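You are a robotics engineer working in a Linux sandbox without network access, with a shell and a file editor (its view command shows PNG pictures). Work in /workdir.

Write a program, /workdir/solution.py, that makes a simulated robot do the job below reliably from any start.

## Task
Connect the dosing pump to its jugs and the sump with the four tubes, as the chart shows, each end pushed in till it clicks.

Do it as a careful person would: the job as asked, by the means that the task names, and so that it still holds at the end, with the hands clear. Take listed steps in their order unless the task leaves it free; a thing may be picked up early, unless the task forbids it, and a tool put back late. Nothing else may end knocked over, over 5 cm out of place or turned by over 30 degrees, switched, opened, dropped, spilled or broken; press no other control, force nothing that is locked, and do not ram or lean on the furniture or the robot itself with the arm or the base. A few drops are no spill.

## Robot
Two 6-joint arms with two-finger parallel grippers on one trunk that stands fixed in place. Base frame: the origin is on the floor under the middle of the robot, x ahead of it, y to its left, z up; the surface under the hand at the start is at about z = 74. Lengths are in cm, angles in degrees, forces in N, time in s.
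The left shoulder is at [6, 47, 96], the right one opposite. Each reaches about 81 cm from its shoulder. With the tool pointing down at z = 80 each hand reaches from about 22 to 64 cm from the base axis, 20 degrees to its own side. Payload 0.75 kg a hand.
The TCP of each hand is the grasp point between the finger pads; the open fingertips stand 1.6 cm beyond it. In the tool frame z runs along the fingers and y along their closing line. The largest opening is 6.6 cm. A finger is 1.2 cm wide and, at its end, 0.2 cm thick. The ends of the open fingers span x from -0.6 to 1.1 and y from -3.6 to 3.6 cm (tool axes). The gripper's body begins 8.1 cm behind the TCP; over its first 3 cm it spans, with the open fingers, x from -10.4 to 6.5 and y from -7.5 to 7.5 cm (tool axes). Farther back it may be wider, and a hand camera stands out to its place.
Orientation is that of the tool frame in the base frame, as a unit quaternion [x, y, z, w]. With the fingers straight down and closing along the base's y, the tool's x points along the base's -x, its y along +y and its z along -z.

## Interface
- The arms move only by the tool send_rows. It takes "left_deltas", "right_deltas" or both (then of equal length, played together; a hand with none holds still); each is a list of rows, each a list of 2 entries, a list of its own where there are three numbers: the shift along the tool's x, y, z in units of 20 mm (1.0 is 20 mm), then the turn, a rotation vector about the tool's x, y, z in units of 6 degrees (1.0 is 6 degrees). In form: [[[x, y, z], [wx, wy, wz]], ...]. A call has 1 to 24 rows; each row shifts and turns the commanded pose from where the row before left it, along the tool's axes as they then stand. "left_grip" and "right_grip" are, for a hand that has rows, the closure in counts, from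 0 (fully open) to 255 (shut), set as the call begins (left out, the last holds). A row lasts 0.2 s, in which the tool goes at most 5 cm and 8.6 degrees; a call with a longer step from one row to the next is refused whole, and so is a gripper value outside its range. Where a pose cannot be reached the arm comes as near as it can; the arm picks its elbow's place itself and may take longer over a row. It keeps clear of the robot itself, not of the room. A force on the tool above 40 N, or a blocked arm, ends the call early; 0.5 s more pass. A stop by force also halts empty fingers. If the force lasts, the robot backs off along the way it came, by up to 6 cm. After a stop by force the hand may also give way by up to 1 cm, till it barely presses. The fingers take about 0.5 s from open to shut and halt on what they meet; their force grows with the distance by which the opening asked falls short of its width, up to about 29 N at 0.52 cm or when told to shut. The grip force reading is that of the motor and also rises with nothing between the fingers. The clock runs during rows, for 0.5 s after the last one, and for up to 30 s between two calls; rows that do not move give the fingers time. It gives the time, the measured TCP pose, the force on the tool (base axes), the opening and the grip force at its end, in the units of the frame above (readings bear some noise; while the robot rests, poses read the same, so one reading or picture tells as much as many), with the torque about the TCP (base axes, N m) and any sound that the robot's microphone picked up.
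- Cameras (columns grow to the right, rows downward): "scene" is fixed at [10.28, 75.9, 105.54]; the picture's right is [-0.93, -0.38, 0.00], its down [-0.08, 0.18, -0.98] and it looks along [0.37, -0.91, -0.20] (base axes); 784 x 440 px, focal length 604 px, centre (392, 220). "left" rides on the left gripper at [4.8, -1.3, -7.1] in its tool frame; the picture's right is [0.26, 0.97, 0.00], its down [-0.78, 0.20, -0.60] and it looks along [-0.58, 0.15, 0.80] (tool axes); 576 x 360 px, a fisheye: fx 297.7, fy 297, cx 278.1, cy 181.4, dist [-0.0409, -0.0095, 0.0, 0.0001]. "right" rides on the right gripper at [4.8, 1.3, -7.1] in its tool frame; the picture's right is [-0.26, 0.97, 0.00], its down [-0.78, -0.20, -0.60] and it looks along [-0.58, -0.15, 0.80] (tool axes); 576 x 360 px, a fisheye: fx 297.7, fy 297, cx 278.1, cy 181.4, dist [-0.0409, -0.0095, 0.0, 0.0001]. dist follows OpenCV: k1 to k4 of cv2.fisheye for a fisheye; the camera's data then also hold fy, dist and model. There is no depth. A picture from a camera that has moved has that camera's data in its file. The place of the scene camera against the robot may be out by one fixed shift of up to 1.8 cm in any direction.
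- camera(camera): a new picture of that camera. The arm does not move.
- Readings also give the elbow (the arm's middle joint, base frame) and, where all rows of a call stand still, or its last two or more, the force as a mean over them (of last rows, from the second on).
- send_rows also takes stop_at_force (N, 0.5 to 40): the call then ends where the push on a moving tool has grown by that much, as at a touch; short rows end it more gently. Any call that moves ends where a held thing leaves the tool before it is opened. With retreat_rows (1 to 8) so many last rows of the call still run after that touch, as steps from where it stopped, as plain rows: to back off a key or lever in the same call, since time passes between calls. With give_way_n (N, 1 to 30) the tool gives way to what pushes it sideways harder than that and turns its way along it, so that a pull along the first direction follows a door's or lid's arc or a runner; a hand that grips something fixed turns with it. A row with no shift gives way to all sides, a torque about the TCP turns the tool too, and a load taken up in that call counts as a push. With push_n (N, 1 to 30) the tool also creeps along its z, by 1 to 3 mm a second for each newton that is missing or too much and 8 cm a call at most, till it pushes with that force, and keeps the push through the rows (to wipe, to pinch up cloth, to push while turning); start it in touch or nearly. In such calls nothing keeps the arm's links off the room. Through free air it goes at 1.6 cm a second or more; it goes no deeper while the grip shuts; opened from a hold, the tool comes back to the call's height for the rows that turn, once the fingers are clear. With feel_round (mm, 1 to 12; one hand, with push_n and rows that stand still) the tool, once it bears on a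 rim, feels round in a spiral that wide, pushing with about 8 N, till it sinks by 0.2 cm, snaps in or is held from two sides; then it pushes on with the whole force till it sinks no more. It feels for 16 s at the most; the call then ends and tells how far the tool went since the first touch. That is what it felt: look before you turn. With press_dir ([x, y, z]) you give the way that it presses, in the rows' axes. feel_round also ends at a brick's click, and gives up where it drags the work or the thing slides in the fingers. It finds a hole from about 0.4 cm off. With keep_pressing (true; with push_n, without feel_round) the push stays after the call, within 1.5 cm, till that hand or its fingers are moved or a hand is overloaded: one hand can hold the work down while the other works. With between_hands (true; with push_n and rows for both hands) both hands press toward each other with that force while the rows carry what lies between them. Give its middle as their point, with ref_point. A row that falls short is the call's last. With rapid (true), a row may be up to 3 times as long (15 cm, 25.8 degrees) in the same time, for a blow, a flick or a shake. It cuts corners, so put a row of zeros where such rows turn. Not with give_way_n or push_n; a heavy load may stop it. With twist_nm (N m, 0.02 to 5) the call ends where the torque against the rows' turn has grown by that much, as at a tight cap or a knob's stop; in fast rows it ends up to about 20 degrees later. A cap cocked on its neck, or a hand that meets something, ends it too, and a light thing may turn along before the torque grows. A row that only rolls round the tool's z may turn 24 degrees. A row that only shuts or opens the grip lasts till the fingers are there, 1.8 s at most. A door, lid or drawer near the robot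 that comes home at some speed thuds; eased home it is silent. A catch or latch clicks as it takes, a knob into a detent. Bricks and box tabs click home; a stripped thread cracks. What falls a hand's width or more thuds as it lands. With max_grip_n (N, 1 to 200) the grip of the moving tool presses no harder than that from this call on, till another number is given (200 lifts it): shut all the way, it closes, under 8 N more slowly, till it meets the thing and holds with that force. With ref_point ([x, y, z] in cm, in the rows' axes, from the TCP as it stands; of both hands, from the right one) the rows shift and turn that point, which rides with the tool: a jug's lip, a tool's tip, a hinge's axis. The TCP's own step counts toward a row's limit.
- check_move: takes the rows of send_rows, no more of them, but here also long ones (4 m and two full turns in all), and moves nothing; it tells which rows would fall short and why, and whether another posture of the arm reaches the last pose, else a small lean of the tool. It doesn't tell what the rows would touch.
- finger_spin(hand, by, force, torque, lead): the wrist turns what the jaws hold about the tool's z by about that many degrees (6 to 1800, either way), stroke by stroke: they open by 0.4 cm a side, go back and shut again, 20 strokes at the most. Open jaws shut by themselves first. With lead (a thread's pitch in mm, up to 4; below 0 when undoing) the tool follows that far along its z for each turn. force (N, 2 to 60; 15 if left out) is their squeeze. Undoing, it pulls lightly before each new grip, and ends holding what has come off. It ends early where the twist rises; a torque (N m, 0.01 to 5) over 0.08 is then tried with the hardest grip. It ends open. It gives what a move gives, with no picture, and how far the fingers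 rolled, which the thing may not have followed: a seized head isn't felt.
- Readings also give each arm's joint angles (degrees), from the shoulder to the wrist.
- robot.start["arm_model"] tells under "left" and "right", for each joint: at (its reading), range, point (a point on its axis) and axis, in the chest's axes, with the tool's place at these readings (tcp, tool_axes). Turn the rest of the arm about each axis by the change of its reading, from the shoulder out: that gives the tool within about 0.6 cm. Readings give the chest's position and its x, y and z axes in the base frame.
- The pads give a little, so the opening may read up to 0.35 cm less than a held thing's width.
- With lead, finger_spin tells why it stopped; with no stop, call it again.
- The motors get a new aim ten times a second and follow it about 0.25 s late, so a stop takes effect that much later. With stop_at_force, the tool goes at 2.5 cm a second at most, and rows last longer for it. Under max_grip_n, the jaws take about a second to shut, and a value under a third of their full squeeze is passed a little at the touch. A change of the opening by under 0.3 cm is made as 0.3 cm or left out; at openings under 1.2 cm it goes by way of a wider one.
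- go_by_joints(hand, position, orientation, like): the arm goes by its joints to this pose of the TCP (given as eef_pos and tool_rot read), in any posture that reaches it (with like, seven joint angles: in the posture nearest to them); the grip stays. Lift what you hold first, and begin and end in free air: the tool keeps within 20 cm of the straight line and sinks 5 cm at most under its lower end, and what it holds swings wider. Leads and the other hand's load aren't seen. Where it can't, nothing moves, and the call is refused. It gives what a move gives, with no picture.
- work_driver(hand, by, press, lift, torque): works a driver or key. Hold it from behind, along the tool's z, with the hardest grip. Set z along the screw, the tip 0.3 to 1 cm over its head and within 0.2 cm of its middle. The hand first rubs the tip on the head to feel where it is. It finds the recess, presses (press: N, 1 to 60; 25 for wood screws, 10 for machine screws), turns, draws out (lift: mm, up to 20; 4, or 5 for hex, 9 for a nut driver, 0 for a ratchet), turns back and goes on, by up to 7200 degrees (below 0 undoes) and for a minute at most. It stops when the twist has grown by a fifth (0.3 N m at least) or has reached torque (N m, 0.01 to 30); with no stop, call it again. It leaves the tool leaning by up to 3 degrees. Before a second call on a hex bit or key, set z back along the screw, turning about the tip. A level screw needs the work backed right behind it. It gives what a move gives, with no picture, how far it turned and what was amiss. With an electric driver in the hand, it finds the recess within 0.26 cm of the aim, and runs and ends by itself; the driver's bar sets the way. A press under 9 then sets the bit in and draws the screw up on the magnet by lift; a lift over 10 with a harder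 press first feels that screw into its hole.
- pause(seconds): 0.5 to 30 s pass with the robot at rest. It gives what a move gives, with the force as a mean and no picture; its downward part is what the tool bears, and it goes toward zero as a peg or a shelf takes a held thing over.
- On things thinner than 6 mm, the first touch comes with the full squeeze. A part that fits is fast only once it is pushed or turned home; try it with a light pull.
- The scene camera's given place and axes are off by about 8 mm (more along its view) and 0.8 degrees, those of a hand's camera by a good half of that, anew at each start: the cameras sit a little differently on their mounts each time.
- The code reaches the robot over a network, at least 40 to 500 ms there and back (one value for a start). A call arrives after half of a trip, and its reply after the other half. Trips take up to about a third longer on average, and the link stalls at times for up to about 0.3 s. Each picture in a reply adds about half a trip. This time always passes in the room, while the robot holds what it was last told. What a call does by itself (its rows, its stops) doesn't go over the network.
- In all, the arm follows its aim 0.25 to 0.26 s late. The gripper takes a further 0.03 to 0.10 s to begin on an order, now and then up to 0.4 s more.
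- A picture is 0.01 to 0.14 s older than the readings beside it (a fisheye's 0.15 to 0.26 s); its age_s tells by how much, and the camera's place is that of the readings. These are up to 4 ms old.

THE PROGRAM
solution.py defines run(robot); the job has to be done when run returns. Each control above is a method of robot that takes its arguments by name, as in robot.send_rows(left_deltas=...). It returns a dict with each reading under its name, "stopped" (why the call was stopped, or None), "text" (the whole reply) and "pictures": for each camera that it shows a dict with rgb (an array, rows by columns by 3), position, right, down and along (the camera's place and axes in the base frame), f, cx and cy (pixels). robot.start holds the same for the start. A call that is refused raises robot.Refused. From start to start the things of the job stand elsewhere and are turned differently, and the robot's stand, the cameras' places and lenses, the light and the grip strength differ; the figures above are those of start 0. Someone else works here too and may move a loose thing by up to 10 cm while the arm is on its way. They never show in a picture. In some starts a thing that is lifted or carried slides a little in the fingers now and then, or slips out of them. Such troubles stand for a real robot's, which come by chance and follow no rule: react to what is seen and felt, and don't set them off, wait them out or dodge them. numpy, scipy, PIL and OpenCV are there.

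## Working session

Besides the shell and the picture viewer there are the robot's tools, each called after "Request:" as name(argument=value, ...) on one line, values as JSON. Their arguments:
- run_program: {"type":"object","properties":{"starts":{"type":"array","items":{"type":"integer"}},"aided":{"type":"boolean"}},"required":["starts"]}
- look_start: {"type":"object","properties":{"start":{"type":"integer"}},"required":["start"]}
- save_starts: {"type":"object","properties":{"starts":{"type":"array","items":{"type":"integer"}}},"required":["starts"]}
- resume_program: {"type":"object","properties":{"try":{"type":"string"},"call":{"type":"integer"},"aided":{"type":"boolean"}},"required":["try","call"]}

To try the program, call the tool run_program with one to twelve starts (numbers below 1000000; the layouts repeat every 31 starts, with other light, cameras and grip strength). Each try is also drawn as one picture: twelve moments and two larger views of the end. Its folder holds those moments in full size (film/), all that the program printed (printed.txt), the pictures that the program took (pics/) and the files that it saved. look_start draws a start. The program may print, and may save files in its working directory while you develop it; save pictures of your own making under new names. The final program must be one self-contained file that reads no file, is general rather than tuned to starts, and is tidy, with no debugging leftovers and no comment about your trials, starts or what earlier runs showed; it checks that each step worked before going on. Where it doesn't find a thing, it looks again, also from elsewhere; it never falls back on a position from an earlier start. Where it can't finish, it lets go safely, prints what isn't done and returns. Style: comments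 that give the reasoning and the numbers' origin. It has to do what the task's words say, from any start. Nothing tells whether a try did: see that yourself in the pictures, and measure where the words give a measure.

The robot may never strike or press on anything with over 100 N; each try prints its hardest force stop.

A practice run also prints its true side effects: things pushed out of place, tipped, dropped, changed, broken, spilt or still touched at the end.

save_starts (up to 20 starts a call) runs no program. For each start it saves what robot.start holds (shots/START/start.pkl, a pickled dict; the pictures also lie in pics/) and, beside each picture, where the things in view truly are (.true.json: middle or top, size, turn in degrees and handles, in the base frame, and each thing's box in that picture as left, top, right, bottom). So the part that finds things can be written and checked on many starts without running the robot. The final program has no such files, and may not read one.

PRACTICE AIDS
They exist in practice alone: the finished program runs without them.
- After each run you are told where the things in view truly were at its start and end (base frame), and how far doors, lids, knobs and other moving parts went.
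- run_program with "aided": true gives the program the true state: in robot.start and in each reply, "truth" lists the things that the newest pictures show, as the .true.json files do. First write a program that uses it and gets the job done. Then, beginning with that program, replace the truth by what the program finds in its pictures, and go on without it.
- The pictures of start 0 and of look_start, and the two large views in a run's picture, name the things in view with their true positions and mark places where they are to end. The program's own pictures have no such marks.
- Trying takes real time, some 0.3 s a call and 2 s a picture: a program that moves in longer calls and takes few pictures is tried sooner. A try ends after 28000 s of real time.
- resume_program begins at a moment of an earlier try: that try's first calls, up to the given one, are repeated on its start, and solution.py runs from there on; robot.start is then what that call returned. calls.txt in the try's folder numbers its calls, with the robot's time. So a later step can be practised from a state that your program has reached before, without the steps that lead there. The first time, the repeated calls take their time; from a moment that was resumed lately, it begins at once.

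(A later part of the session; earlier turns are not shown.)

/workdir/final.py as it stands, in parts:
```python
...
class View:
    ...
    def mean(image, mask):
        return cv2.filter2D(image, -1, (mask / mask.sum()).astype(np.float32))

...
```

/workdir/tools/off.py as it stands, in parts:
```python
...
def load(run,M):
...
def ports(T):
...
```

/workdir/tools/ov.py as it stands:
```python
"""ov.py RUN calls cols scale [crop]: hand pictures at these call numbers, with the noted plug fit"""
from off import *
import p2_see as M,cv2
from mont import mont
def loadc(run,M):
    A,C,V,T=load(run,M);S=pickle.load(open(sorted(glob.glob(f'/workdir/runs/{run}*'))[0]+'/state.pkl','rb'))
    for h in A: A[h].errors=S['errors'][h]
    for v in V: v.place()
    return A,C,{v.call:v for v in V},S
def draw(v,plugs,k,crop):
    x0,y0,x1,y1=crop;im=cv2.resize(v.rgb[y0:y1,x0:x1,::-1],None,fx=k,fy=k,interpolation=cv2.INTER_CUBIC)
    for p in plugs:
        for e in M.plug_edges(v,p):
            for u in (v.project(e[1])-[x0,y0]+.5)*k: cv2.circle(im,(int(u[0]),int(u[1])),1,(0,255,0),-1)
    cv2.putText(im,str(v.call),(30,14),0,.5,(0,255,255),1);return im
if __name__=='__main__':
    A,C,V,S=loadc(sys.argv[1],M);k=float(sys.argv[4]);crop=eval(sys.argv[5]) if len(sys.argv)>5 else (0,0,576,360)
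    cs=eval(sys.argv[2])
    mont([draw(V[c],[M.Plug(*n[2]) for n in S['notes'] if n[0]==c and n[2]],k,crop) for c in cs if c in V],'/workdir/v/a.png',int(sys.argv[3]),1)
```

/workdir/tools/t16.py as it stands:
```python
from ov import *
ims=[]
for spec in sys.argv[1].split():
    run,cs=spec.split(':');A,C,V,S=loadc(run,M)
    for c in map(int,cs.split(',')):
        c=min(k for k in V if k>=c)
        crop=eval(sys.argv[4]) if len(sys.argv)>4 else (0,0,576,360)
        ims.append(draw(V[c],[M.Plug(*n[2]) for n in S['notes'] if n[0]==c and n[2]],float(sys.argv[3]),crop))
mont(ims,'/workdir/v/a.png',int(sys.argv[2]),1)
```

View /workdir/v/a.png

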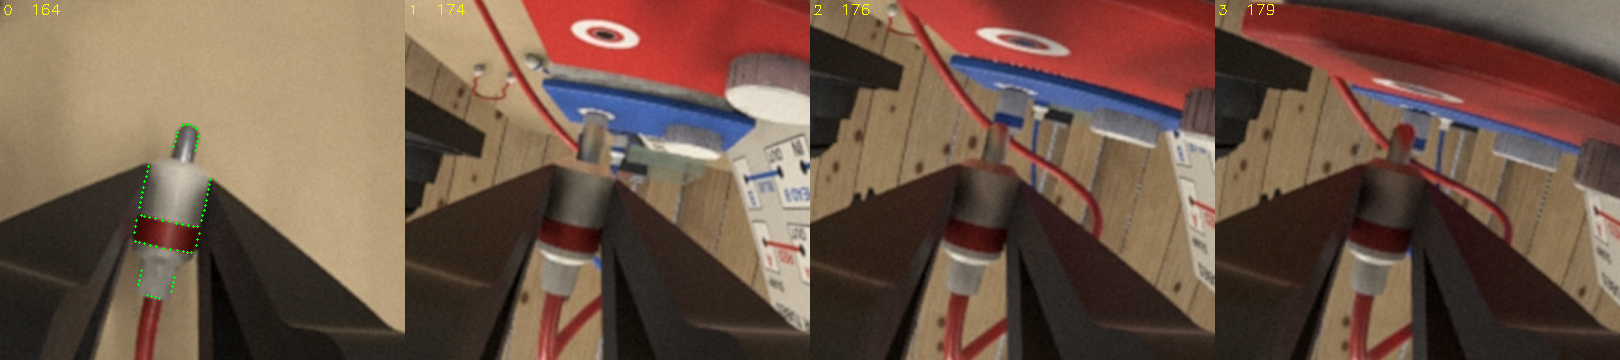

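```bash
cd /workdir/tools && cat > mkins.py <<'EOF'
"""dataset of insertion attempts"""
from off import *
out=[]
for d in sorted(sum((glob.glob(f'/workdir/runs/{g}*') for g in sys.argv[1].split(',')),[])):
    L=pickle.load(open(d+'/log.pkl','rb'));S=pickle.load(open(d+'/state.pkl','rb'));N=S['notes']
    T=[t for l in L[:60] for t in l[2].get('truth') or []];P=ports(T)
    key={'buffer jug':'buf','calcium jug':'cal','pump A in':'Ai','pump A out':'Ao','pump B in':'Bi','pump B out':'Bo','sump A':'SA','sump B':'SB'}
    I=[i for i,n in enumerate(N) if n[1][0]=='insert']
    for a,b in zip(I,I[1:]+[len(N)]):
        seg=N[a:b];port,hand,az=seg[0][1][1:4];rings=[];hold=[];cur=None
        held=[n for n in N[:a] if n[1][0]=='held'][-1][1]
        for n in seg:
            k=n[1][0]
            if k=='way': break
            if k=='ring': rings.append(np.r_[n[1][1],n[1][2]])
            if k=='hold change': hold.append(n[1][1:])
            if k=='at':
                tr=[t for t in L[n[0]][2].get('truth') or [] if 'plug' in t['name']];p=P.get(key[port])
                t=min(tr,key=lambda t:np.linalg.norm(np.array(t['centre'])-p-[0,0,2.3])) if tr and p is not None else None
                cur=dict(run=d.split('/')[-1],call=n[0],port=port,hand=hand,az=az,rings=np.array(rings),hold=np.array(hold),held=held[1:],shift=n[1][1:3],at=n[1][3],truth=t,P=p,press=[],snap=False,shoulder=False);out.append(cur)
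            if k=='shoulder': cur['shoulder']=True
            if k=='press':
                tr=[t for t in L[n[0]][2].get('truth') or [] if 'plug' in t['name']]
                t=min(tr,key=lambda t:np.linalg.norm(np.array(t['centre'])-cur['P']-[0,0,2.3])) if tr and cur['P'] is not None else None
                if not cur['shoulder']: cur['press'].append((n[1][1],*n[1][2],t['centre'][2]-cur['P'][2] if t else np.nan))
                cur['snap']|='snap' in n[1][4]
    del L
pickle.dump(out,open('/workdir/v/ins.pkl','wb'));print(len(out))
EOF
python mkins.py 027,028,030,032 && cat > t53.py <<'EOF'
from off import *
D=pickle.load(open('/workdir/v/ins.pkl','rb'))
H=[e for e in D if e['snap']];M=[e for e in D if not e['snap']]
d=lambda e:-np.array(e['press'])[:,3]
A=np.array([np.r_[-e['at'][2],d(e)[:4]] for e in H]);print(len(H));print(np.percentile(A,[0,1,5,50,95,100],axis=0))
print('7-3',np.percentile(A[:,3]-A[:,1],[0,1,2,5,10,50,95]),'10-3',np.percentile(A[:,4]-A[:,1],[0,1,2,5,10,50,95]))
for e in sorted(H,key=lambda e:d(e)[2]-d(e)[0])[:8]: print('hit',e['run'],e['port'],d(e)[:6],np.array(e['press'])[:6,4])
for e in sorted(H,key=lambda e:d(e)[2])[:5]: print('hit',e['run'],e['port'],d(e)[:6],np.array(e['press'])[:6,4])
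for e in M:
    if 'start222' not in e['run']: print('miss',e['run'],e['port'],e['shift'],d(e)[:6],np.array(e['press'])[:4,4])
print(H[0]['truth'])
EOF
python t53.py
```

```text
410
377
[[-0.7   0.02  0.07  0.27  0.34]
 [-0.2   0.06  0.2   0.31  0.37]
 [-0.1   0.11  0.24  0.33  0.41]
 [ 0.02  0.21  0.32  0.41  0.49]
 [ 0.09  0.29  0.42  0.48  0.57]
 [ 0.15  0.41  0.47  0.52  0.61]]
7-3 [0.03 0.07 0.09 0.13 0.15 0.2  0.27] 10-3 [0.06 0.16 0.18 0.2  0.22 0.29 0.36]
hit 032_start230 pump A out [0.29 0.34 0.33 0.35 0.41 0.42] [1.9 1.9 1.9 1.9 1.8 1.8]
hit 027_start113 sump A [0.39 0.42 0.44 0.55 1.  ] [1.75 1.75 1.75 1.65 1.15]
hit 032_start238 pump B in [0.37 0.38 0.44 0.51 0.65 1.06] [1.8 1.8 1.8 1.7 1.6 1.2]
hit 027_start132 pump B in [0.28 0.31 0.36 0.46 0.53 0.96] [1.9 1.8 1.8 1.7 1.6 1.2]
hit 027_start111 pump B out [0.24 0.28 0.31 0.36 0.41 0.43] [1.9 1.9 1.8 1.8 1.7 1.7]
hit 027_start120 pump A in [0.41 0.46 0.49 0.58 1.01] [1.8 1.8 1.7 1.7 1.2]
hit 032_start235 calcium jug [0.32 0.34 0.41 0.5  0.55 0.65] [1.9 1.9 1.8 1.8 1.7 1.6]
hit 032_start239 pump B in [0.25 0.28 0.34 0.4  0.44 0.47] [1.9 1.9 1.8 1.8 1.7 1.7]
hit 030_start216 pump B in [0.11 0.2  0.27 0.37 0.44 0.88] [2.  1.9 1.8 1.7 1.7 1.2]
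hit 027_start134 sump B [0.09 0.2  0.27 0.41 0.48 0.5 ] [1.95 1.85 1.75 1.65 1.55 1.55]
hit 028_start165 pump B in [0.11 0.18 0.29 0.38 0.42 0.47] [2.  1.9 1.9 1.8 1.7 1.7]
hit 028_start154 pump B in [0.14 0.25 0.3  0.35 0.39 0.43] [2.  1.9 1.8 1.8 1.7 1.7]
hit 030_start160 pump B in [0.09 0.22 0.31 0.42 0.45 0.46] [2.  1.9 1.8 1.7 1.7 1.7]
miss 027_start110 sump A (0, 0) [-0.08  0.02  0.13] [2.25 2.15 2.05]
miss 027_start110 sump A (-0.2, 0) [-0.2  -0.15  0.06] [2.35 2.35 2.15]
miss 027_start110 sump A (0.2, 0) [-0.04  0.05  0.09] [2.25 2.15 2.15]
miss 027_start110 sump A (-0.38, 0) [-0.22 -0.09 -0.02] [2.45 2.25 2.25]
miss 027_start110 sump A (0, 0.2) [-0.16 -0.08  0.05] [2.35 2.25 2.15]
miss 027_start110 sump A (0, -0.2) [-0.2  -0.1   0.08] [2.35 2.25 2.05]
miss 027_start110 sump A (0.38, 0) [-0.05  0.07  0.08] [2.25 2.15 2.15]
miss 027_start110 sump A (0, 0) [-0.31 -0.14 -0.1 ] [2.45 2.25 2.25]
miss 027_start110 sump A (-0.2, 0) [-0.33 -0.24 -0.17] [2.45 2.35 2.35]
miss 027_start110 sump A (0.2, 0) [-0.14 -0.06  0.06] [2.35 2.25 2.15]
miss 027_start110 sump A (-0.38, 0) [-0.39 -0.25 -0.13] [2.55 2.45 2.35]
miss 027_start110 sump A (0, 0.2) [-0.25 -0.07 -0.02] [2.45 2.25 2.15]
miss 027_start110 sump A (0, -0.2) [-0.16 -0.05  0.04] [2.35 2.25 2.15]
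miss 027_start110 sump A (0.38, 0) [-0.1   0.05  0.05] [2.25 2.15 2.15]
miss 027_start132 sump A (0, 0) [0.06 0.06 0.07] [2.15 2.15 2.15]
miss 027_start134 sump B (0, 0) [-0.05 -0.04 -0.04] [2.15 2.15 2.15]
miss 027_start134 sump B (-0.2, 0) [-0.05 -0.04 -0.04] [2.05 2.05 2.05]
miss 027_start134 sump B (0.2, 0) [-0.06 -0.06 -0.06] [2.15 2.15 2.15]
miss 028_start160 pump B in (0, 0) [0.41 0.41 0.43 1.04 1.17 1.18] [2.1 2.1 2.1 1.6]
miss 028_start166 pump A in (0, 0) [0.19 0.3  0.31 0.36 0.4  0.4 ] [2.  1.9 1.9 1.8]
miss 030_start218 pump B in (0, 0) [0.05 0.06 0.05] [2.1 2.1 2.1]
miss 030_start218 pump B in (-0.2, 0) [-0.03  0.08  0.17] [2.2 2.  1.9]
miss 030_start218 pump B in (0.2, 0) [-0.01 -0.01 -0.01] [2.2 2.2 2.2]
miss 032_start237 pump B in (0, 0) [-0.03 -0.02 -0.02] [2.2 2.2 2.2]
miss 032_start237 pump B out (0, 0) [0.08 0.09 0.08] [2.1 2.1 2.1]
miss 032_start239 calcium jug (0, 0) [0.24 0.24 0.25 0.25 0.26 0.26] [2.2 2.2 2.2 2.2]
{'name': 'blue tube plug', 'centre': [55.0, 17.0, 86.6], 'size': [1.5, 1.5, 4.2], 'yaw': 79.0, 'tilt': 3, 'foot_top_z': [84.5, 88.8]}
```

```bash
cd /workdir/tools && cat > t54.py <<'EOF'
from off import *
D=[e for e in pickle.load(open('/workdir/v/ins.pkl','rb')) if tuple(e['shift'])==(0,0) and len(e['rings'])==3 and e['truth'] and 'start222' not in e['run'] and 'start110' not in e['run']]
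R=[]
for e in D:
    a=np.radians(e['az']);F=np.array([[np.cos(a),np.sin(a),0],[-np.sin(a),np.cos(a),0],[0,0,1]])
    r=e['rings'][:,:3]@F.T;t=e['truth'];c=np.array(t['centre'])
    err=F@(c-e['P']-e['at']);err[2]-=2.1
    lean=np.degrees(np.arcsin(e['held'][1][2]))-e['hold'][-1][0]
    R.append(np.r_[r[1]-r[0],r[2]-r[1],e['rings'][:,3],err,lean,e['snap'],'jug' in e['port'],'pump' in e['port'],e['hold'][-1][0]])
R=np.array(R);print(len(R))
print('cols: d12(3) d23(3) shares(3) err(3) lean');print(np.percentile(R,[1,5,16,50,84,95,99],axis=0)[:,:13])
for nm,m in (('jug',R[:,14]>0),('pump',R[:,15]>0),('sump',R[:,14]+R[:,15]==0)):
    X=np.c_[np.ones(m.sum()),R[m][:,[0,3]],R[m,16]/10]
    b=np.linalg.lstsq(X,R[m,9],rcond=None)[0];print(nm,m.sum(),'fwd err mean %.2f sd %.2f'%(R[m,9].mean(),R[m,9].std()),'fit',b,'res %.2f'%(R[m,9]-X@b).std(),'side %.2f %.2f'%(R[m,10].mean(),R[m,10].std()),'z %.2f %.2f'%(R[m,11].mean(),R[m,11].std()))
for e,r in zip(D,R):
    if r[8]<.7 or abs(r[3])>.12 or not e['snap'] or abs(r[9])>.25: print(e['run'][1:],e['port'],r[[0,3,5]],r[6:9],r[9:12],'lean %.0f sw %.0f'%(r[12],r[16]),e['snap'])
EOF
python t54.py
```

```text
366
cols: d12(3) d23(3) shares(3) err(3) lean
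[[-0.11 -0.05 -0.06 -0.05 -0.04 -0.05  0.84  0.81  0.68 -0.14 -0.13 -0.04 26.2 ]
 [-0.09 -0.03 -0.03 -0.03 -0.03 -0.04  0.92  0.9   0.82 -0.08 -0.09 -0.   32.89]
 [-0.07 -0.02 -0.02 -0.02 -0.02 -0.03  0.96  0.97  0.91 -0.05 -0.05  0.03 34.38]
 [-0.03  0.    0.02  0.01  0.   -0.01  0.99  1.    0.98  0.04  0.    0.08 39.38]
 [ 0.01  0.02  0.04  0.04  0.02  0.01  1.    1.    1.    0.12  0.05  0.13 40.83]
 [ 0.05  0.03  0.06  0.05  0.03  0.02  1.    1.    1.    0.19  0.09  0.16 41.57]
 [ 0.09  0.05  0.07  0.1   0.04  0.04  1.    1.    1.    0.28  0.12  0.18 42.48]]
jug 91 fwd err mean -0.00 sd 0.09 fit [-0.03  0.07  0.2   0.2 ] res 0.08 side 0.00 0.05 z 0.12 0.04
pump 183 fwd err mean 0.05 sd 0.10 fit [0.07 0.97 1.64 0.24] res 0.08 side 0.00 0.05 z 0.08 0.05
sump 92 fwd err mean 0.06 sd 0.09 fit [0.03 0.26 1.6  0.13] res 0.08 side 0.00 0.05 z 0.04 0.04
27_start132 sump A [-0.04  0.05 -0.03] [1.   0.86 0.96] [ 0.25 -0.07  0.01] lean 39 sw 0 False
27_start134 pump B in [ 0.05 -0.02  0.01] [0.97 0.91 0.7 ] [ 0.13 -0.08  0.  ] lean 23 sw 0 True
27_start134 sump B [ 0.07  0.06 -0.  ] [0.93 0.81 0.78] [ 0.37 -0.09  0.01] lean 33 sw 0 False
28_start160 pump B in [-0.06  0.06 -0.03] [0.97 0.96 0.96] [ 0.82 -0.09  0.39] lean 26 sw 2 False
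28_start160 pump A out [-0.03  0.13 -0.05] [0.97 0.95 0.45] [ 0.27 -0.09  0.02] lean 38 sw 2 True
28_start166 pump A in [-0.07  0.05 -0.04] [0.8  0.81 0.66] [0.06 0.08 0.  ] lean 41 sw 1 False
30_start218 pump B in [ 0.06  0.04 -0.01] [0.97 0.92 0.88] [0.24 0.13 0.11] lean 32 sw 0 False
30_start227 pump B out [-0.05  0.07 -0.04] [0.7  0.72 0.62] [ 0.12 -0.08  0.06] lean 41 sw 0 True
30_start228 sump B [-0.09  0.04 -0.01] [0.99 1.   0.99] [ 0.3  -0.01  0.02] lean 40 sw 0 True
30_start99 buffer jug [ 0.02  0.05 -0.03] [0.91 0.96 0.86] [-0.43 -0.04  0.21] lean 34 sw 0 True
32_start237 pump B in [-0.04  0.08  0.01] [0.98 0.92 0.93] [ 0.18 -0.16  0.02] lean 30 sw -0 False
32_start237 pump B out [-0.01  0.12  0.02] [1.   0.99 0.84] [ 0.34 -0.18  0.09] lean 33 sw 0 False
32_start239 calcium jug [0.05 0.28 0.15] [0.85 0.71 0.44] [0.28 0.12 0.32] lean 21 sw 11 False
```

```bash
cd /workdir/tools && python notes.py 032_start231 296 325 | cut -c1-150;python notes.py 032_start237 104 142 | cut -c1-150; python t16.py "032_start231:302,310 032_start237:111,119" 4 1.5 "(150,20,420,260)"
```

```text
## 032_start231
297 new? ()
299 new? (([33.51 -27.57 75.88] [-.64 -.35 -.69] .69))
299 way pump A out (1.34 right [33.51 -27.57 75.88] [-.64 -.35 -.69] (33 0 3.20) True 0)
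301 pick view [-.13 -.02 .43] [-.62 -.33 -.71] .83 err[.41 -.18 .39]
303 pick view [-.07 .02 .18] [-.62 -.34 -.71] .77 err[.47 -.15 .14]
305 down 1.30 0 .38
306 down .50 0 .04
307 down 0 0 .07
308 closed 1.32 [-.40 -.00 .73] [.83 .00 .55]
310 held [-.36 -.02 1.18] [.90 .02 .45] (.39 .41) err[.61 -.21 -.14]
310 P: pump A out: the plug lies askew in the fingers
319 new? ()
321 new? (([33.45 -27.15 75.40] [-.61 -.58 -.54] .91))
321 way pump A out (1.41 right [33.45 -27.15 75.40] [-.61 -.58 -.54] (33 -10 3.20) True 0)
323 pick view [-.02 -.06 .19] [-.61 -.57 -.54] .89 err[.56 -.25 -.04]
325 pick view [-.02 -.06 .18] [-.61 -.57 -.55] .87 err[.56 -.25 -.05]

## 032_start237
105 new? ()
107 new? (([41.69 -3.33 75.76] [-.74 -.03 -.67] .82))
107 way pump B in (.19 right [41.69 -3.33 75.76] [-.74 -.03 -.67] (40 0 3.20) True 0)
110 pick view [-.14 .06 .79] [-.71 -.03 -.70] .89 err[-.38 .21 .63]
112 pick view [-.01 .00 .21] [-.75 -.02 -.66] .82 err[-.27 .16 .07]
114 down 1.30 0 .23
115 down .50 0 .12
116 down 0 0 .06
117 closed 1.29 [-.33 .00 .71] [.77 -.00 .64]
119 held [.70 .01 .02] [.66 .07 .75] (.15 .21) err[.24 .12 .65]
119 P: pump B in: the plug lies askew in the fingers
128 new? ()
130 new? (([40.37 -2.31 75.64] [-.83 .02 -.56] .82))
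130 way pump B in (.56 right [40.37 -2.31 75.64] [-.83 .02 -.56] (33 0 3.20) True 0)
132 pick view [-.08 .08 .61] [-.73 -.01 -.68] .89 err[-.25 .07 .44]
134 pick view [.07 .02 .05] [-.74 -.01 -.67] .82 err[-.10 .01 -.11]
136 down 1.30 0 .29
137 down .50 0 .22
139 down 0 1 .21
140 closed 1.33 [-.27 -.00 .93] [.84 .00 .55]
142 held [-.31 .03 .90] [.87 -.02 .49] (.69 .69) err[-.19 .08 -.01]
```

View /workdir/v/a.png

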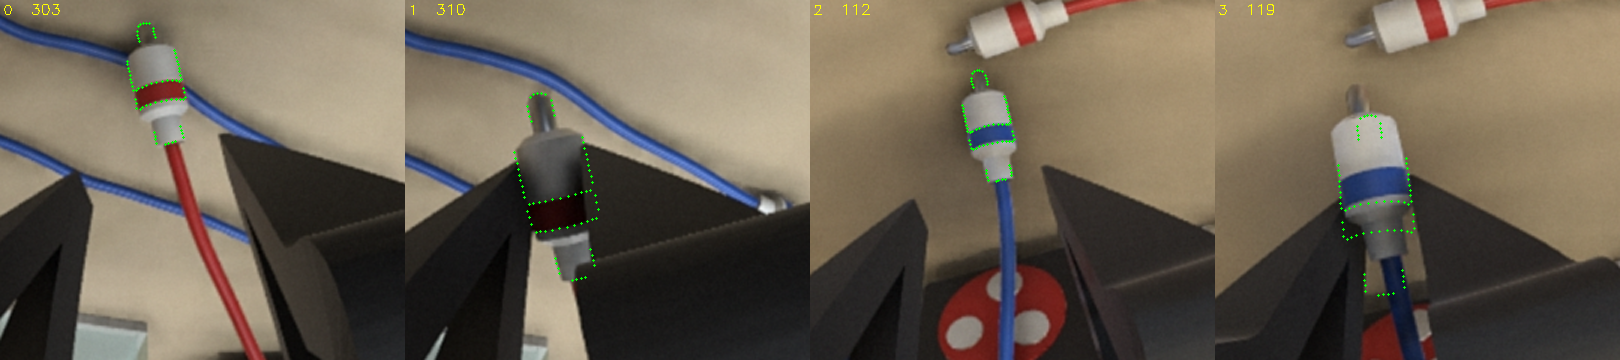

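```bash
cd /workdir; ls; wc -l src/*.py; cat src/p1_arm.py
```

```text
dev_solution.py
final.py
held.pkl
pics
res_solution.py
runs
shots
solution.py
src
src_021
src_023
src_025
src_027
src_028
start0
tools
v
  320 src/p1_arm.py
  415 src/p2_see.py
  173 src/p3_map.py
  330 src/p4_room.py
  574 src/p5_job.py
 1812 total
"""Connects a dosing pump to its two jugs and the sump with four push-fit tubes.

The chart behind the pump says: red from the calcium jug to A IN and from A OUT to the sump's
port A; blue from the buffer jug to B IN and from B OUT to the sump's port B.

A pin finds its hole from only 0.15 cm off, while the arms' readings are off by a centimetre
or more. So the program
  1. looks over the table with both hand cameras, and from the ports' rings and the lying
     plugs solves for each arm's errors and for where everything is;
  2. takes a tube by one plug, lets it hang, and lays its free end down where it can be
     taken next, while bringing the held plug to its jug or to the sump;
  3. measures pin and ring in the same close picture, sets the pin in, and presses till
     the microphone hears the click;
  4. finds the tube's free plug and puts it into the pump in the same way.
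A step that fails ends with an empty hand and a new look.
"""

import copy

import cv2
import numpy as np
from scipy.spatial.transform import Rotation

# ---------------------------------------------------------------------------------------
# Geometry and kinematics (cm and radians)
# ---------------------------------------------------------------------------------------

UP = np.array([0.0, 0.0, 1.0])
ORIGIN = np.zeros(3)
TABLE = 74.0
SIDE = {"left": 1, "right": -1}
SHOULDER = {"left": np.array([6.0, 47.0, 96.0]), "right": np.array([6.0, -47.0, 96.0])}

# Link sizes and joint ranges as robot.start["arm_model"] gives them. The third of the
# seven joint readings is a locked joint and is left out.
UPPER_ARM = np.array([5.955, 0.0, 30.0])
FOREARM = 30.0
HAND = 19.975
JOINT_MIN = np.radians([-175, -104, 2, -175, -105, -175])
JOINT_MAX = np.radians([175, 70, 178, 175, 126, 175])
FINGERS_DOWN = np.diag([-1.0, 1.0, -1.0])


def unit(v):
    return v / np.linalg.norm(v, axis=-1, keepdims=True)


def ramp(x, low, high):
    """0 below low, 1 above high, linear between."""
    return np.clip((x - low) / (high - low), 0, 1)


def wrap(angle):
    return (angle + np.pi) % (2 * np.pi) - np.pi


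def rot_x(a):
    c, s = np.cos(a), np.sin(a)
    return np.array([[1, 0, 0], [0, c, -s], [0, s, c]])


def rot_y(a):
    c, s = np.cos(a), np.sin(a)
    return np.array([[c, 0, s], [0, 1, 0], [-s, 0, c]])


def rot_z(a):
    c, s = np.cos(a), np.sin(a)
    return np.array([[c, -s, 0], [s, c, 0], [0, 0, 1]])


def turn(vector):
    """The rotation matrix of a rotation vector."""
    return cv2.Rodrigues(np.asarray(vector, float))[0]


def turn_vector(matrix):
    return Rotation.from_matrix(matrix).as_rotvec()


def heading(degrees):
    """The level direction that many degrees to the left of straight ahead."""
    return rot_z(np.radians(degrees))[:, 0]


def bearing(v):
    return np.degrees(np.arctan2(v[1], v[0]))


def forward(hand, q):
    """TCP position and tool axes at the joint angles q."""
    upper = rot_z(q[0]) @ rot_y(q[1])
    fore = upper @ rot_y(q[2])
    tool = fore @ rot_z(q[3]) @ rot_y(q[4]) @ rot_z(q[5])
    return SHOULDER[hand] + upper @ UPPER_ARM + fore[:, 2] * FOREARM + tool[:, 2] * HAND, tool


def inverse(hand, position, axes):
    """Joint angles for a pose, or None. The elbow is up and the wrist always bent the same
    way, so that no move has to pass through the straight, singular wrist."""
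    wrist = position - HAND * axes[:, 2] - SHOULDER[hand]
    upper = np.linalg.norm(UPPER_ARM)
    crank = np.arctan2(UPPER_ARM[0], UPPER_ARM[2])
    cosine = (wrist @ wrist - upper ** 2 - FOREARM ** 2) / (2 * upper * FOREARM)
    if abs(cosine) > 1:
        return None
    bend = np.arccos(cosine)
    waist = np.arctan2(wrist[1], wrist[0])
    shoulder = (np.arctan2(np.hypot(wrist[0], wrist[1]), wrist[2]) - crank
                - np.arctan2(FOREARM * np.sin(bend), upper + FOREARM * cosine))
    elbow = bend + crank
    m = (rot_z(waist) @ rot_y(shoulder + elbow)).T @ axes
    return np.array([waist, shoulder, elbow, np.arctan2(m[1, 2], m[0, 2]),
                     np.arccos(np.clip(m[2, 2], -1, 1)), np.arctan2(m[2, 1], -m[2, 0])])


def jacobian(hand, q, point=ORIGIN):
    """How a point of the tool shifts (cm) and the tool turns for each radian of each joint."""
    upper = rot_z(q[0]) @ rot_y(q[1])
    fore = upper @ rot_y(q[2])
    position, tool = forward(hand, q)
    elbow = SHOULDER[hand] + upper @ UPPER_ARM
    wrist = position - HAND * tool[:, 2]
    axes = np.array([UP, upper[:, 1], upper[:, 1], fore[:, 2], (fore @ rot_z(q[3]))[:, 1], tool[:, 2]])
    pivots = np.array([SHOULDER[hand], SHOULDER[hand], elbow, wrist, wrist, wrist])
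    return np.vstack([np.cross(axes, position + tool @ point - pivots).T, axes.T])


def joint_margin(q):
    """Degrees left to the nearest joint stop, the straight wrist, the stretched elbow, or the
    elbow folded so far that the hand meets its own shoulder."""
    if q is None:
        return -180.0
    room = [*(q - JOINT_MIN), *(JOINT_MAX - q), q[4] - np.radians(8), q[2] - np.radians(22), np.radians(156) - q[2]]
    return np.degrees(min(room))


# ---------------------------------------------------------------------------------------
# One arm
# ---------------------------------------------------------------------------------------

# Friction lets each joint rest anywhere in a band round its aim. These are the bands' widths,
# where they lie under the arm's own weight, and the joints' stiffness (N m per radian), as
# the joint and force readings show them.
BAND = np.radians([0.55, 1.15, 0.9, 0.35, 0.25, 0.8])
BAND_MIDDLE = np.radians([0.0, -0.5, -0.3, 0.0, -0.3, 0.0])
STIFFNESS = np.array([90.0, 215.0, 180.0, 50.0, 100.0, 10.0])


class Trouble(Exception):
    """A step did not work; the message says which."""


class Arm:
    """Moves one arm in true coordinates, allowing for its calibration and its friction."""

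    def __init__(self, robot, hand):
        self.robot, self.hand, self.side = robot, hand, SIDE[hand]
        # Joint offsets (6), the camera's shift (3) and turn (3) on its mount, the stand's shift (3).
        self.errors = np.zeros(15)
        self.band_middle = BAND_MIDDLE.copy()
        self.heard = ""
        self.read(robot.start)
        self.take_measured_as_command()

    def read(self, reply):
        """Joint readings come in steps of 0.1 degrees, the TCP in steps of 0.1 mm: fuse them."""
        hand = self.hand
        self.read_position = np.array(reply[hand + "_eef_pos"])
        self.read_axes = Rotation.from_quat(reply[hand + "_tool_rot"]).as_matrix()
        q = np.radians(reply[hand + "_joint angles"])[[0, 1, 3, 4, 5, 6]]
        q *= [-self.side, 1, 1, -self.side, 1, -self.side]
        position, axes = forward(hand, q)
        miss = np.r_[self.read_position - position, turn_vector(self.read_axes @ axes.T)]
        weight = np.repeat([1 / 0.005, 1 / 0.0007], 3)
        system = np.vstack([jacobian(hand, q) * weight[:, None], np.eye(6) / 0.0005])
        self.q = q + np.linalg.lstsq(system, np.r_[miss * weight, np.zeros(6)], rcond=None)[0]
        self.opening = reply[hand + "_grip_width"]
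        self.force = np.array(reply[hand + "_wrist_force"])  # DEBUG

    def take_measured_as_command(self):
        self.command = self.q.copy()
        self.command_position, self.command_axes = self.read_position, self.read_axes

    def pose(self, point=ORIGIN, q=None):
        """Where a point of the tool truly is, and the tool's true axes."""
        position, axes = forward(self.hand, (self.q if q is None else q) + self.errors[:6])
        return position + self.errors[12:] + axes @ point, axes

    def joints_for(self, position, axes, point=ORIGIN):
        """The joint readings at which that point of the tool truly has this pose, or None."""
        q = inverse(self.hand, position - axes @ point - self.errors[12:], axes)
        return None if q is None else q - self.errors[:6]

    def send(self, poses, grip=None, free=True, **options):
        """Plays commanded poses as rows. In free air, the joints that moved show one edge of
        their friction band, which keeps the estimate of the band up to date."""
        before = self.q
        if grip is not None:
            options[self.hand + "_grip"] = int(np.clip(255 * (1 - grip / 6.6), 0, 255))
        for first in range(0, len(poses), 24):
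            rows = []
            for position, axes in poses[first:first + 24]:
                # The robot takes shifts in steps of 0.1 mm, so the rest is carried over.
                shift = np.round(self.command_axes.T @ (position - self.command_position), 2)
                spin = np.degrees(turn_vector(self.command_axes.T @ axes))
                rows.append([(shift / 2).tolist(), (spin / 6).tolist()])
                self.command_position = self.command_position + self.command_axes @ shift
                self.command_axes = axes
            try:
                reply = self.robot.send_rows(**{self.hand + "_deltas": rows}, **options)
            except self.robot.Refused as refusal:
                self.take_measured_as_command()
                raise Trouble(f"a move of the {self.hand} arm was refused: {refusal}")
            self.read(reply)
            self.heard += " ".join(line for line in reply["text"].splitlines() if "heard" in line)
            if reply["stopped"] or "out of reach" in reply["text"]:
                self.take_measured_as_command()
                raise Trouble(f"the {self.hand} arm stopped: {reply['stopped'] or 'out of reach'}")
        self.command = inverse(self.hand, self.command_position, self.command_axes)
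        if free:
            lead, moved = self.command - self.q, self.q - before
            trust = np.select([abs(moved) > 0.02, abs(moved) > 0.002], [1.0, 0.6])
            middle = self.band_middle + trust * (lead - np.sign(moved) * BAND / 2 - self.band_middle)
            self.band_middle = np.clip(middle, lead - BAND / 2 - 0.001, lead + BAND / 2 + 0.001)

    def follow(self, commands, step=3.6, rest=1, **options):
        """Goes through a list of joint aims in rows of at most step cm and 7.5 degrees."""
        poses, last = [], self.command
        for command in commands:
            count = 1
            while True:
                part = [forward(self.hand, last + (command - last) * t) for t in np.linspace(0, 1, count + 1)]
                if all(np.linalg.norm(b[0] - a[0]) <= step and np.trace(a[1].T @ b[1]) > 1 + 2 * np.cos(0.13)
                       for a, b in zip(part, part[1:])) and abs(command - last).max() < 0.2 * count:
                    break
                count += 1
            poses += part[1:]
            last = command
        self.send(poses + poses[-1:] * rest, **options)

    def aim_for(self, q, sense):
        """The aim at which the joints, going in this sense, come to rest at q."""
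        return q + self.band_middle + np.clip(sense / 0.003, -1, 1) * BAND / 2

    def route(self, start, goal, point, bow=ORIGIN):
        """Joint angles from start to goal that keep a point of the tool on a straight line (or
        on an arch, that far off it), while the wrist turns the way its joints allow."""
        (a, _), (b, _) = self.pose(point, start), self.pose(point, goal)
        count = int(max(np.linalg.norm(b - a) / 3.0, abs(goal - start).max() / 0.12)) + 1
        path = []
        for t in np.linspace(0, 1, count + 1)[1:]:
            q = start + (goal - start) * t
            target = a + (b - a) * t + np.array(bow) * np.sin(np.pi * t)
            for _ in range(4):
                # Damped steps of the three large joints stay smooth near the end of the reach.
                j = jacobian(self.hand, q, point)[:3, :3]
                q[:3] += np.linalg.solve(j.T @ j + 9 * np.eye(3), j.T @ (target - self.pose(point, q)[0]))
            q[2] = max(q[2], min(start[2], goal[2], np.radians(22)))
            path.append(q)
        return path

    def travel(self, path, **options):
        previous = path[-2] if len(path) > 1 else self.q
        aims = [q + self.band_middle for q in path[:-1]] + [self.aim_for(path[-1], path[-1] - previous)]
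        self.follow(aims, **options)

    def move(self, position, axes, point=ORIGIN, **options):
        goal = self.joints_for(position, axes, point)
        if joint_margin(goal) < 0:
            raise Trouble(f"the {self.hand} arm cannot reach {np.round(position)}")
        self.travel(self.route(self.q, goal, point), **options)

    def nudge(self, target, point, step=0.6, rest=1, **options):
        """A fine move of a point of the tool. Any change of the commanded orientation stirs the
        wrist by some tenths of a degree, so only the position is commanded, and chosen such
        that the joints, with their friction bands, end with the point on the target."""
        wrist_jacobian = jacobian(self.hand, self.q, np.array([0, 0, -HAND]))[:3, :3]
        wanted, expected, best = self.q.copy(), self.q, None
        for damping in (1, 1, 1, 0.5, 0.5, 0.5, 0.5, 0.5):
            wanted[:3] += damping * np.linalg.solve(wrist_jacobian, target - self.pose(point, expected)[0])
            sense = (wanted - self.q) / 0.0006
            aim = wanted + self.band_middle + np.where(abs(sense) > 1, np.sign(sense), 0.6 * sense) * BAND / 2
            position, axes = forward(self.hand, aim)
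            position = position + (self.command_axes - axes)[:, 2] * HAND
            aim = inverse(self.hand, position, self.command_axes) - self.band_middle
            expected = np.clip(self.q, aim - BAND / 2, aim + BAND / 2)
            miss = np.linalg.norm((target - self.pose(point, expected)[0]) * [1, 1, 0.5])
            if best is None or miss < best[0]:
                best = miss, position
        way = best[1] - self.command_position
        count = int(np.linalg.norm(way) / step) + 1
        poses = [(self.command_position + way * (i + 1) / count, self.command_axes) for i in range(count)]
        self.send(poses + poses[-1:] * rest, **options)

    def press(self, position, axes, point, force):
        """Holds a pose and pushes with a force (N, mostly down). The arm is far softer one way than
        another, so each joint is wound up by its own share of the load; a plain move
        downward would push sideways nearly as hard as down."""
        q = self.joints_for(position, axes, point)
        sense = self.joints_for(position - UP, axes, point) - q
        torque = jacobian(self.hand, q, point)[:3].T @ force / 100
        self.follow([self.aim_for(q, sense) + torque / STIFFNESS], step=0.4, rest=3, free=False)

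    def relax(self, **options):
        """Takes the load off by aiming at where the joints are."""
        self.follow([self.q + self.band_middle], step=0.8, free=False, **options)

    def set_grip(self, opening):
        self.send([(self.command_position, self.command_axes)] * 4, grip=opening, free=False)


def grasp_axes(along, across, lean):
    """Tool axes for holding a plug whose pin points `along`: the fingers point `across` it,
    leaning by `lean` degrees toward the pin, which lies on the camera's side."""
    c, s = np.cos(np.radians(lean)), np.sin(np.radians(lean))
    x, z = along * c - across * s, along * s + across * c
    return np.column_stack([x, np.cross(z, x), z])
```

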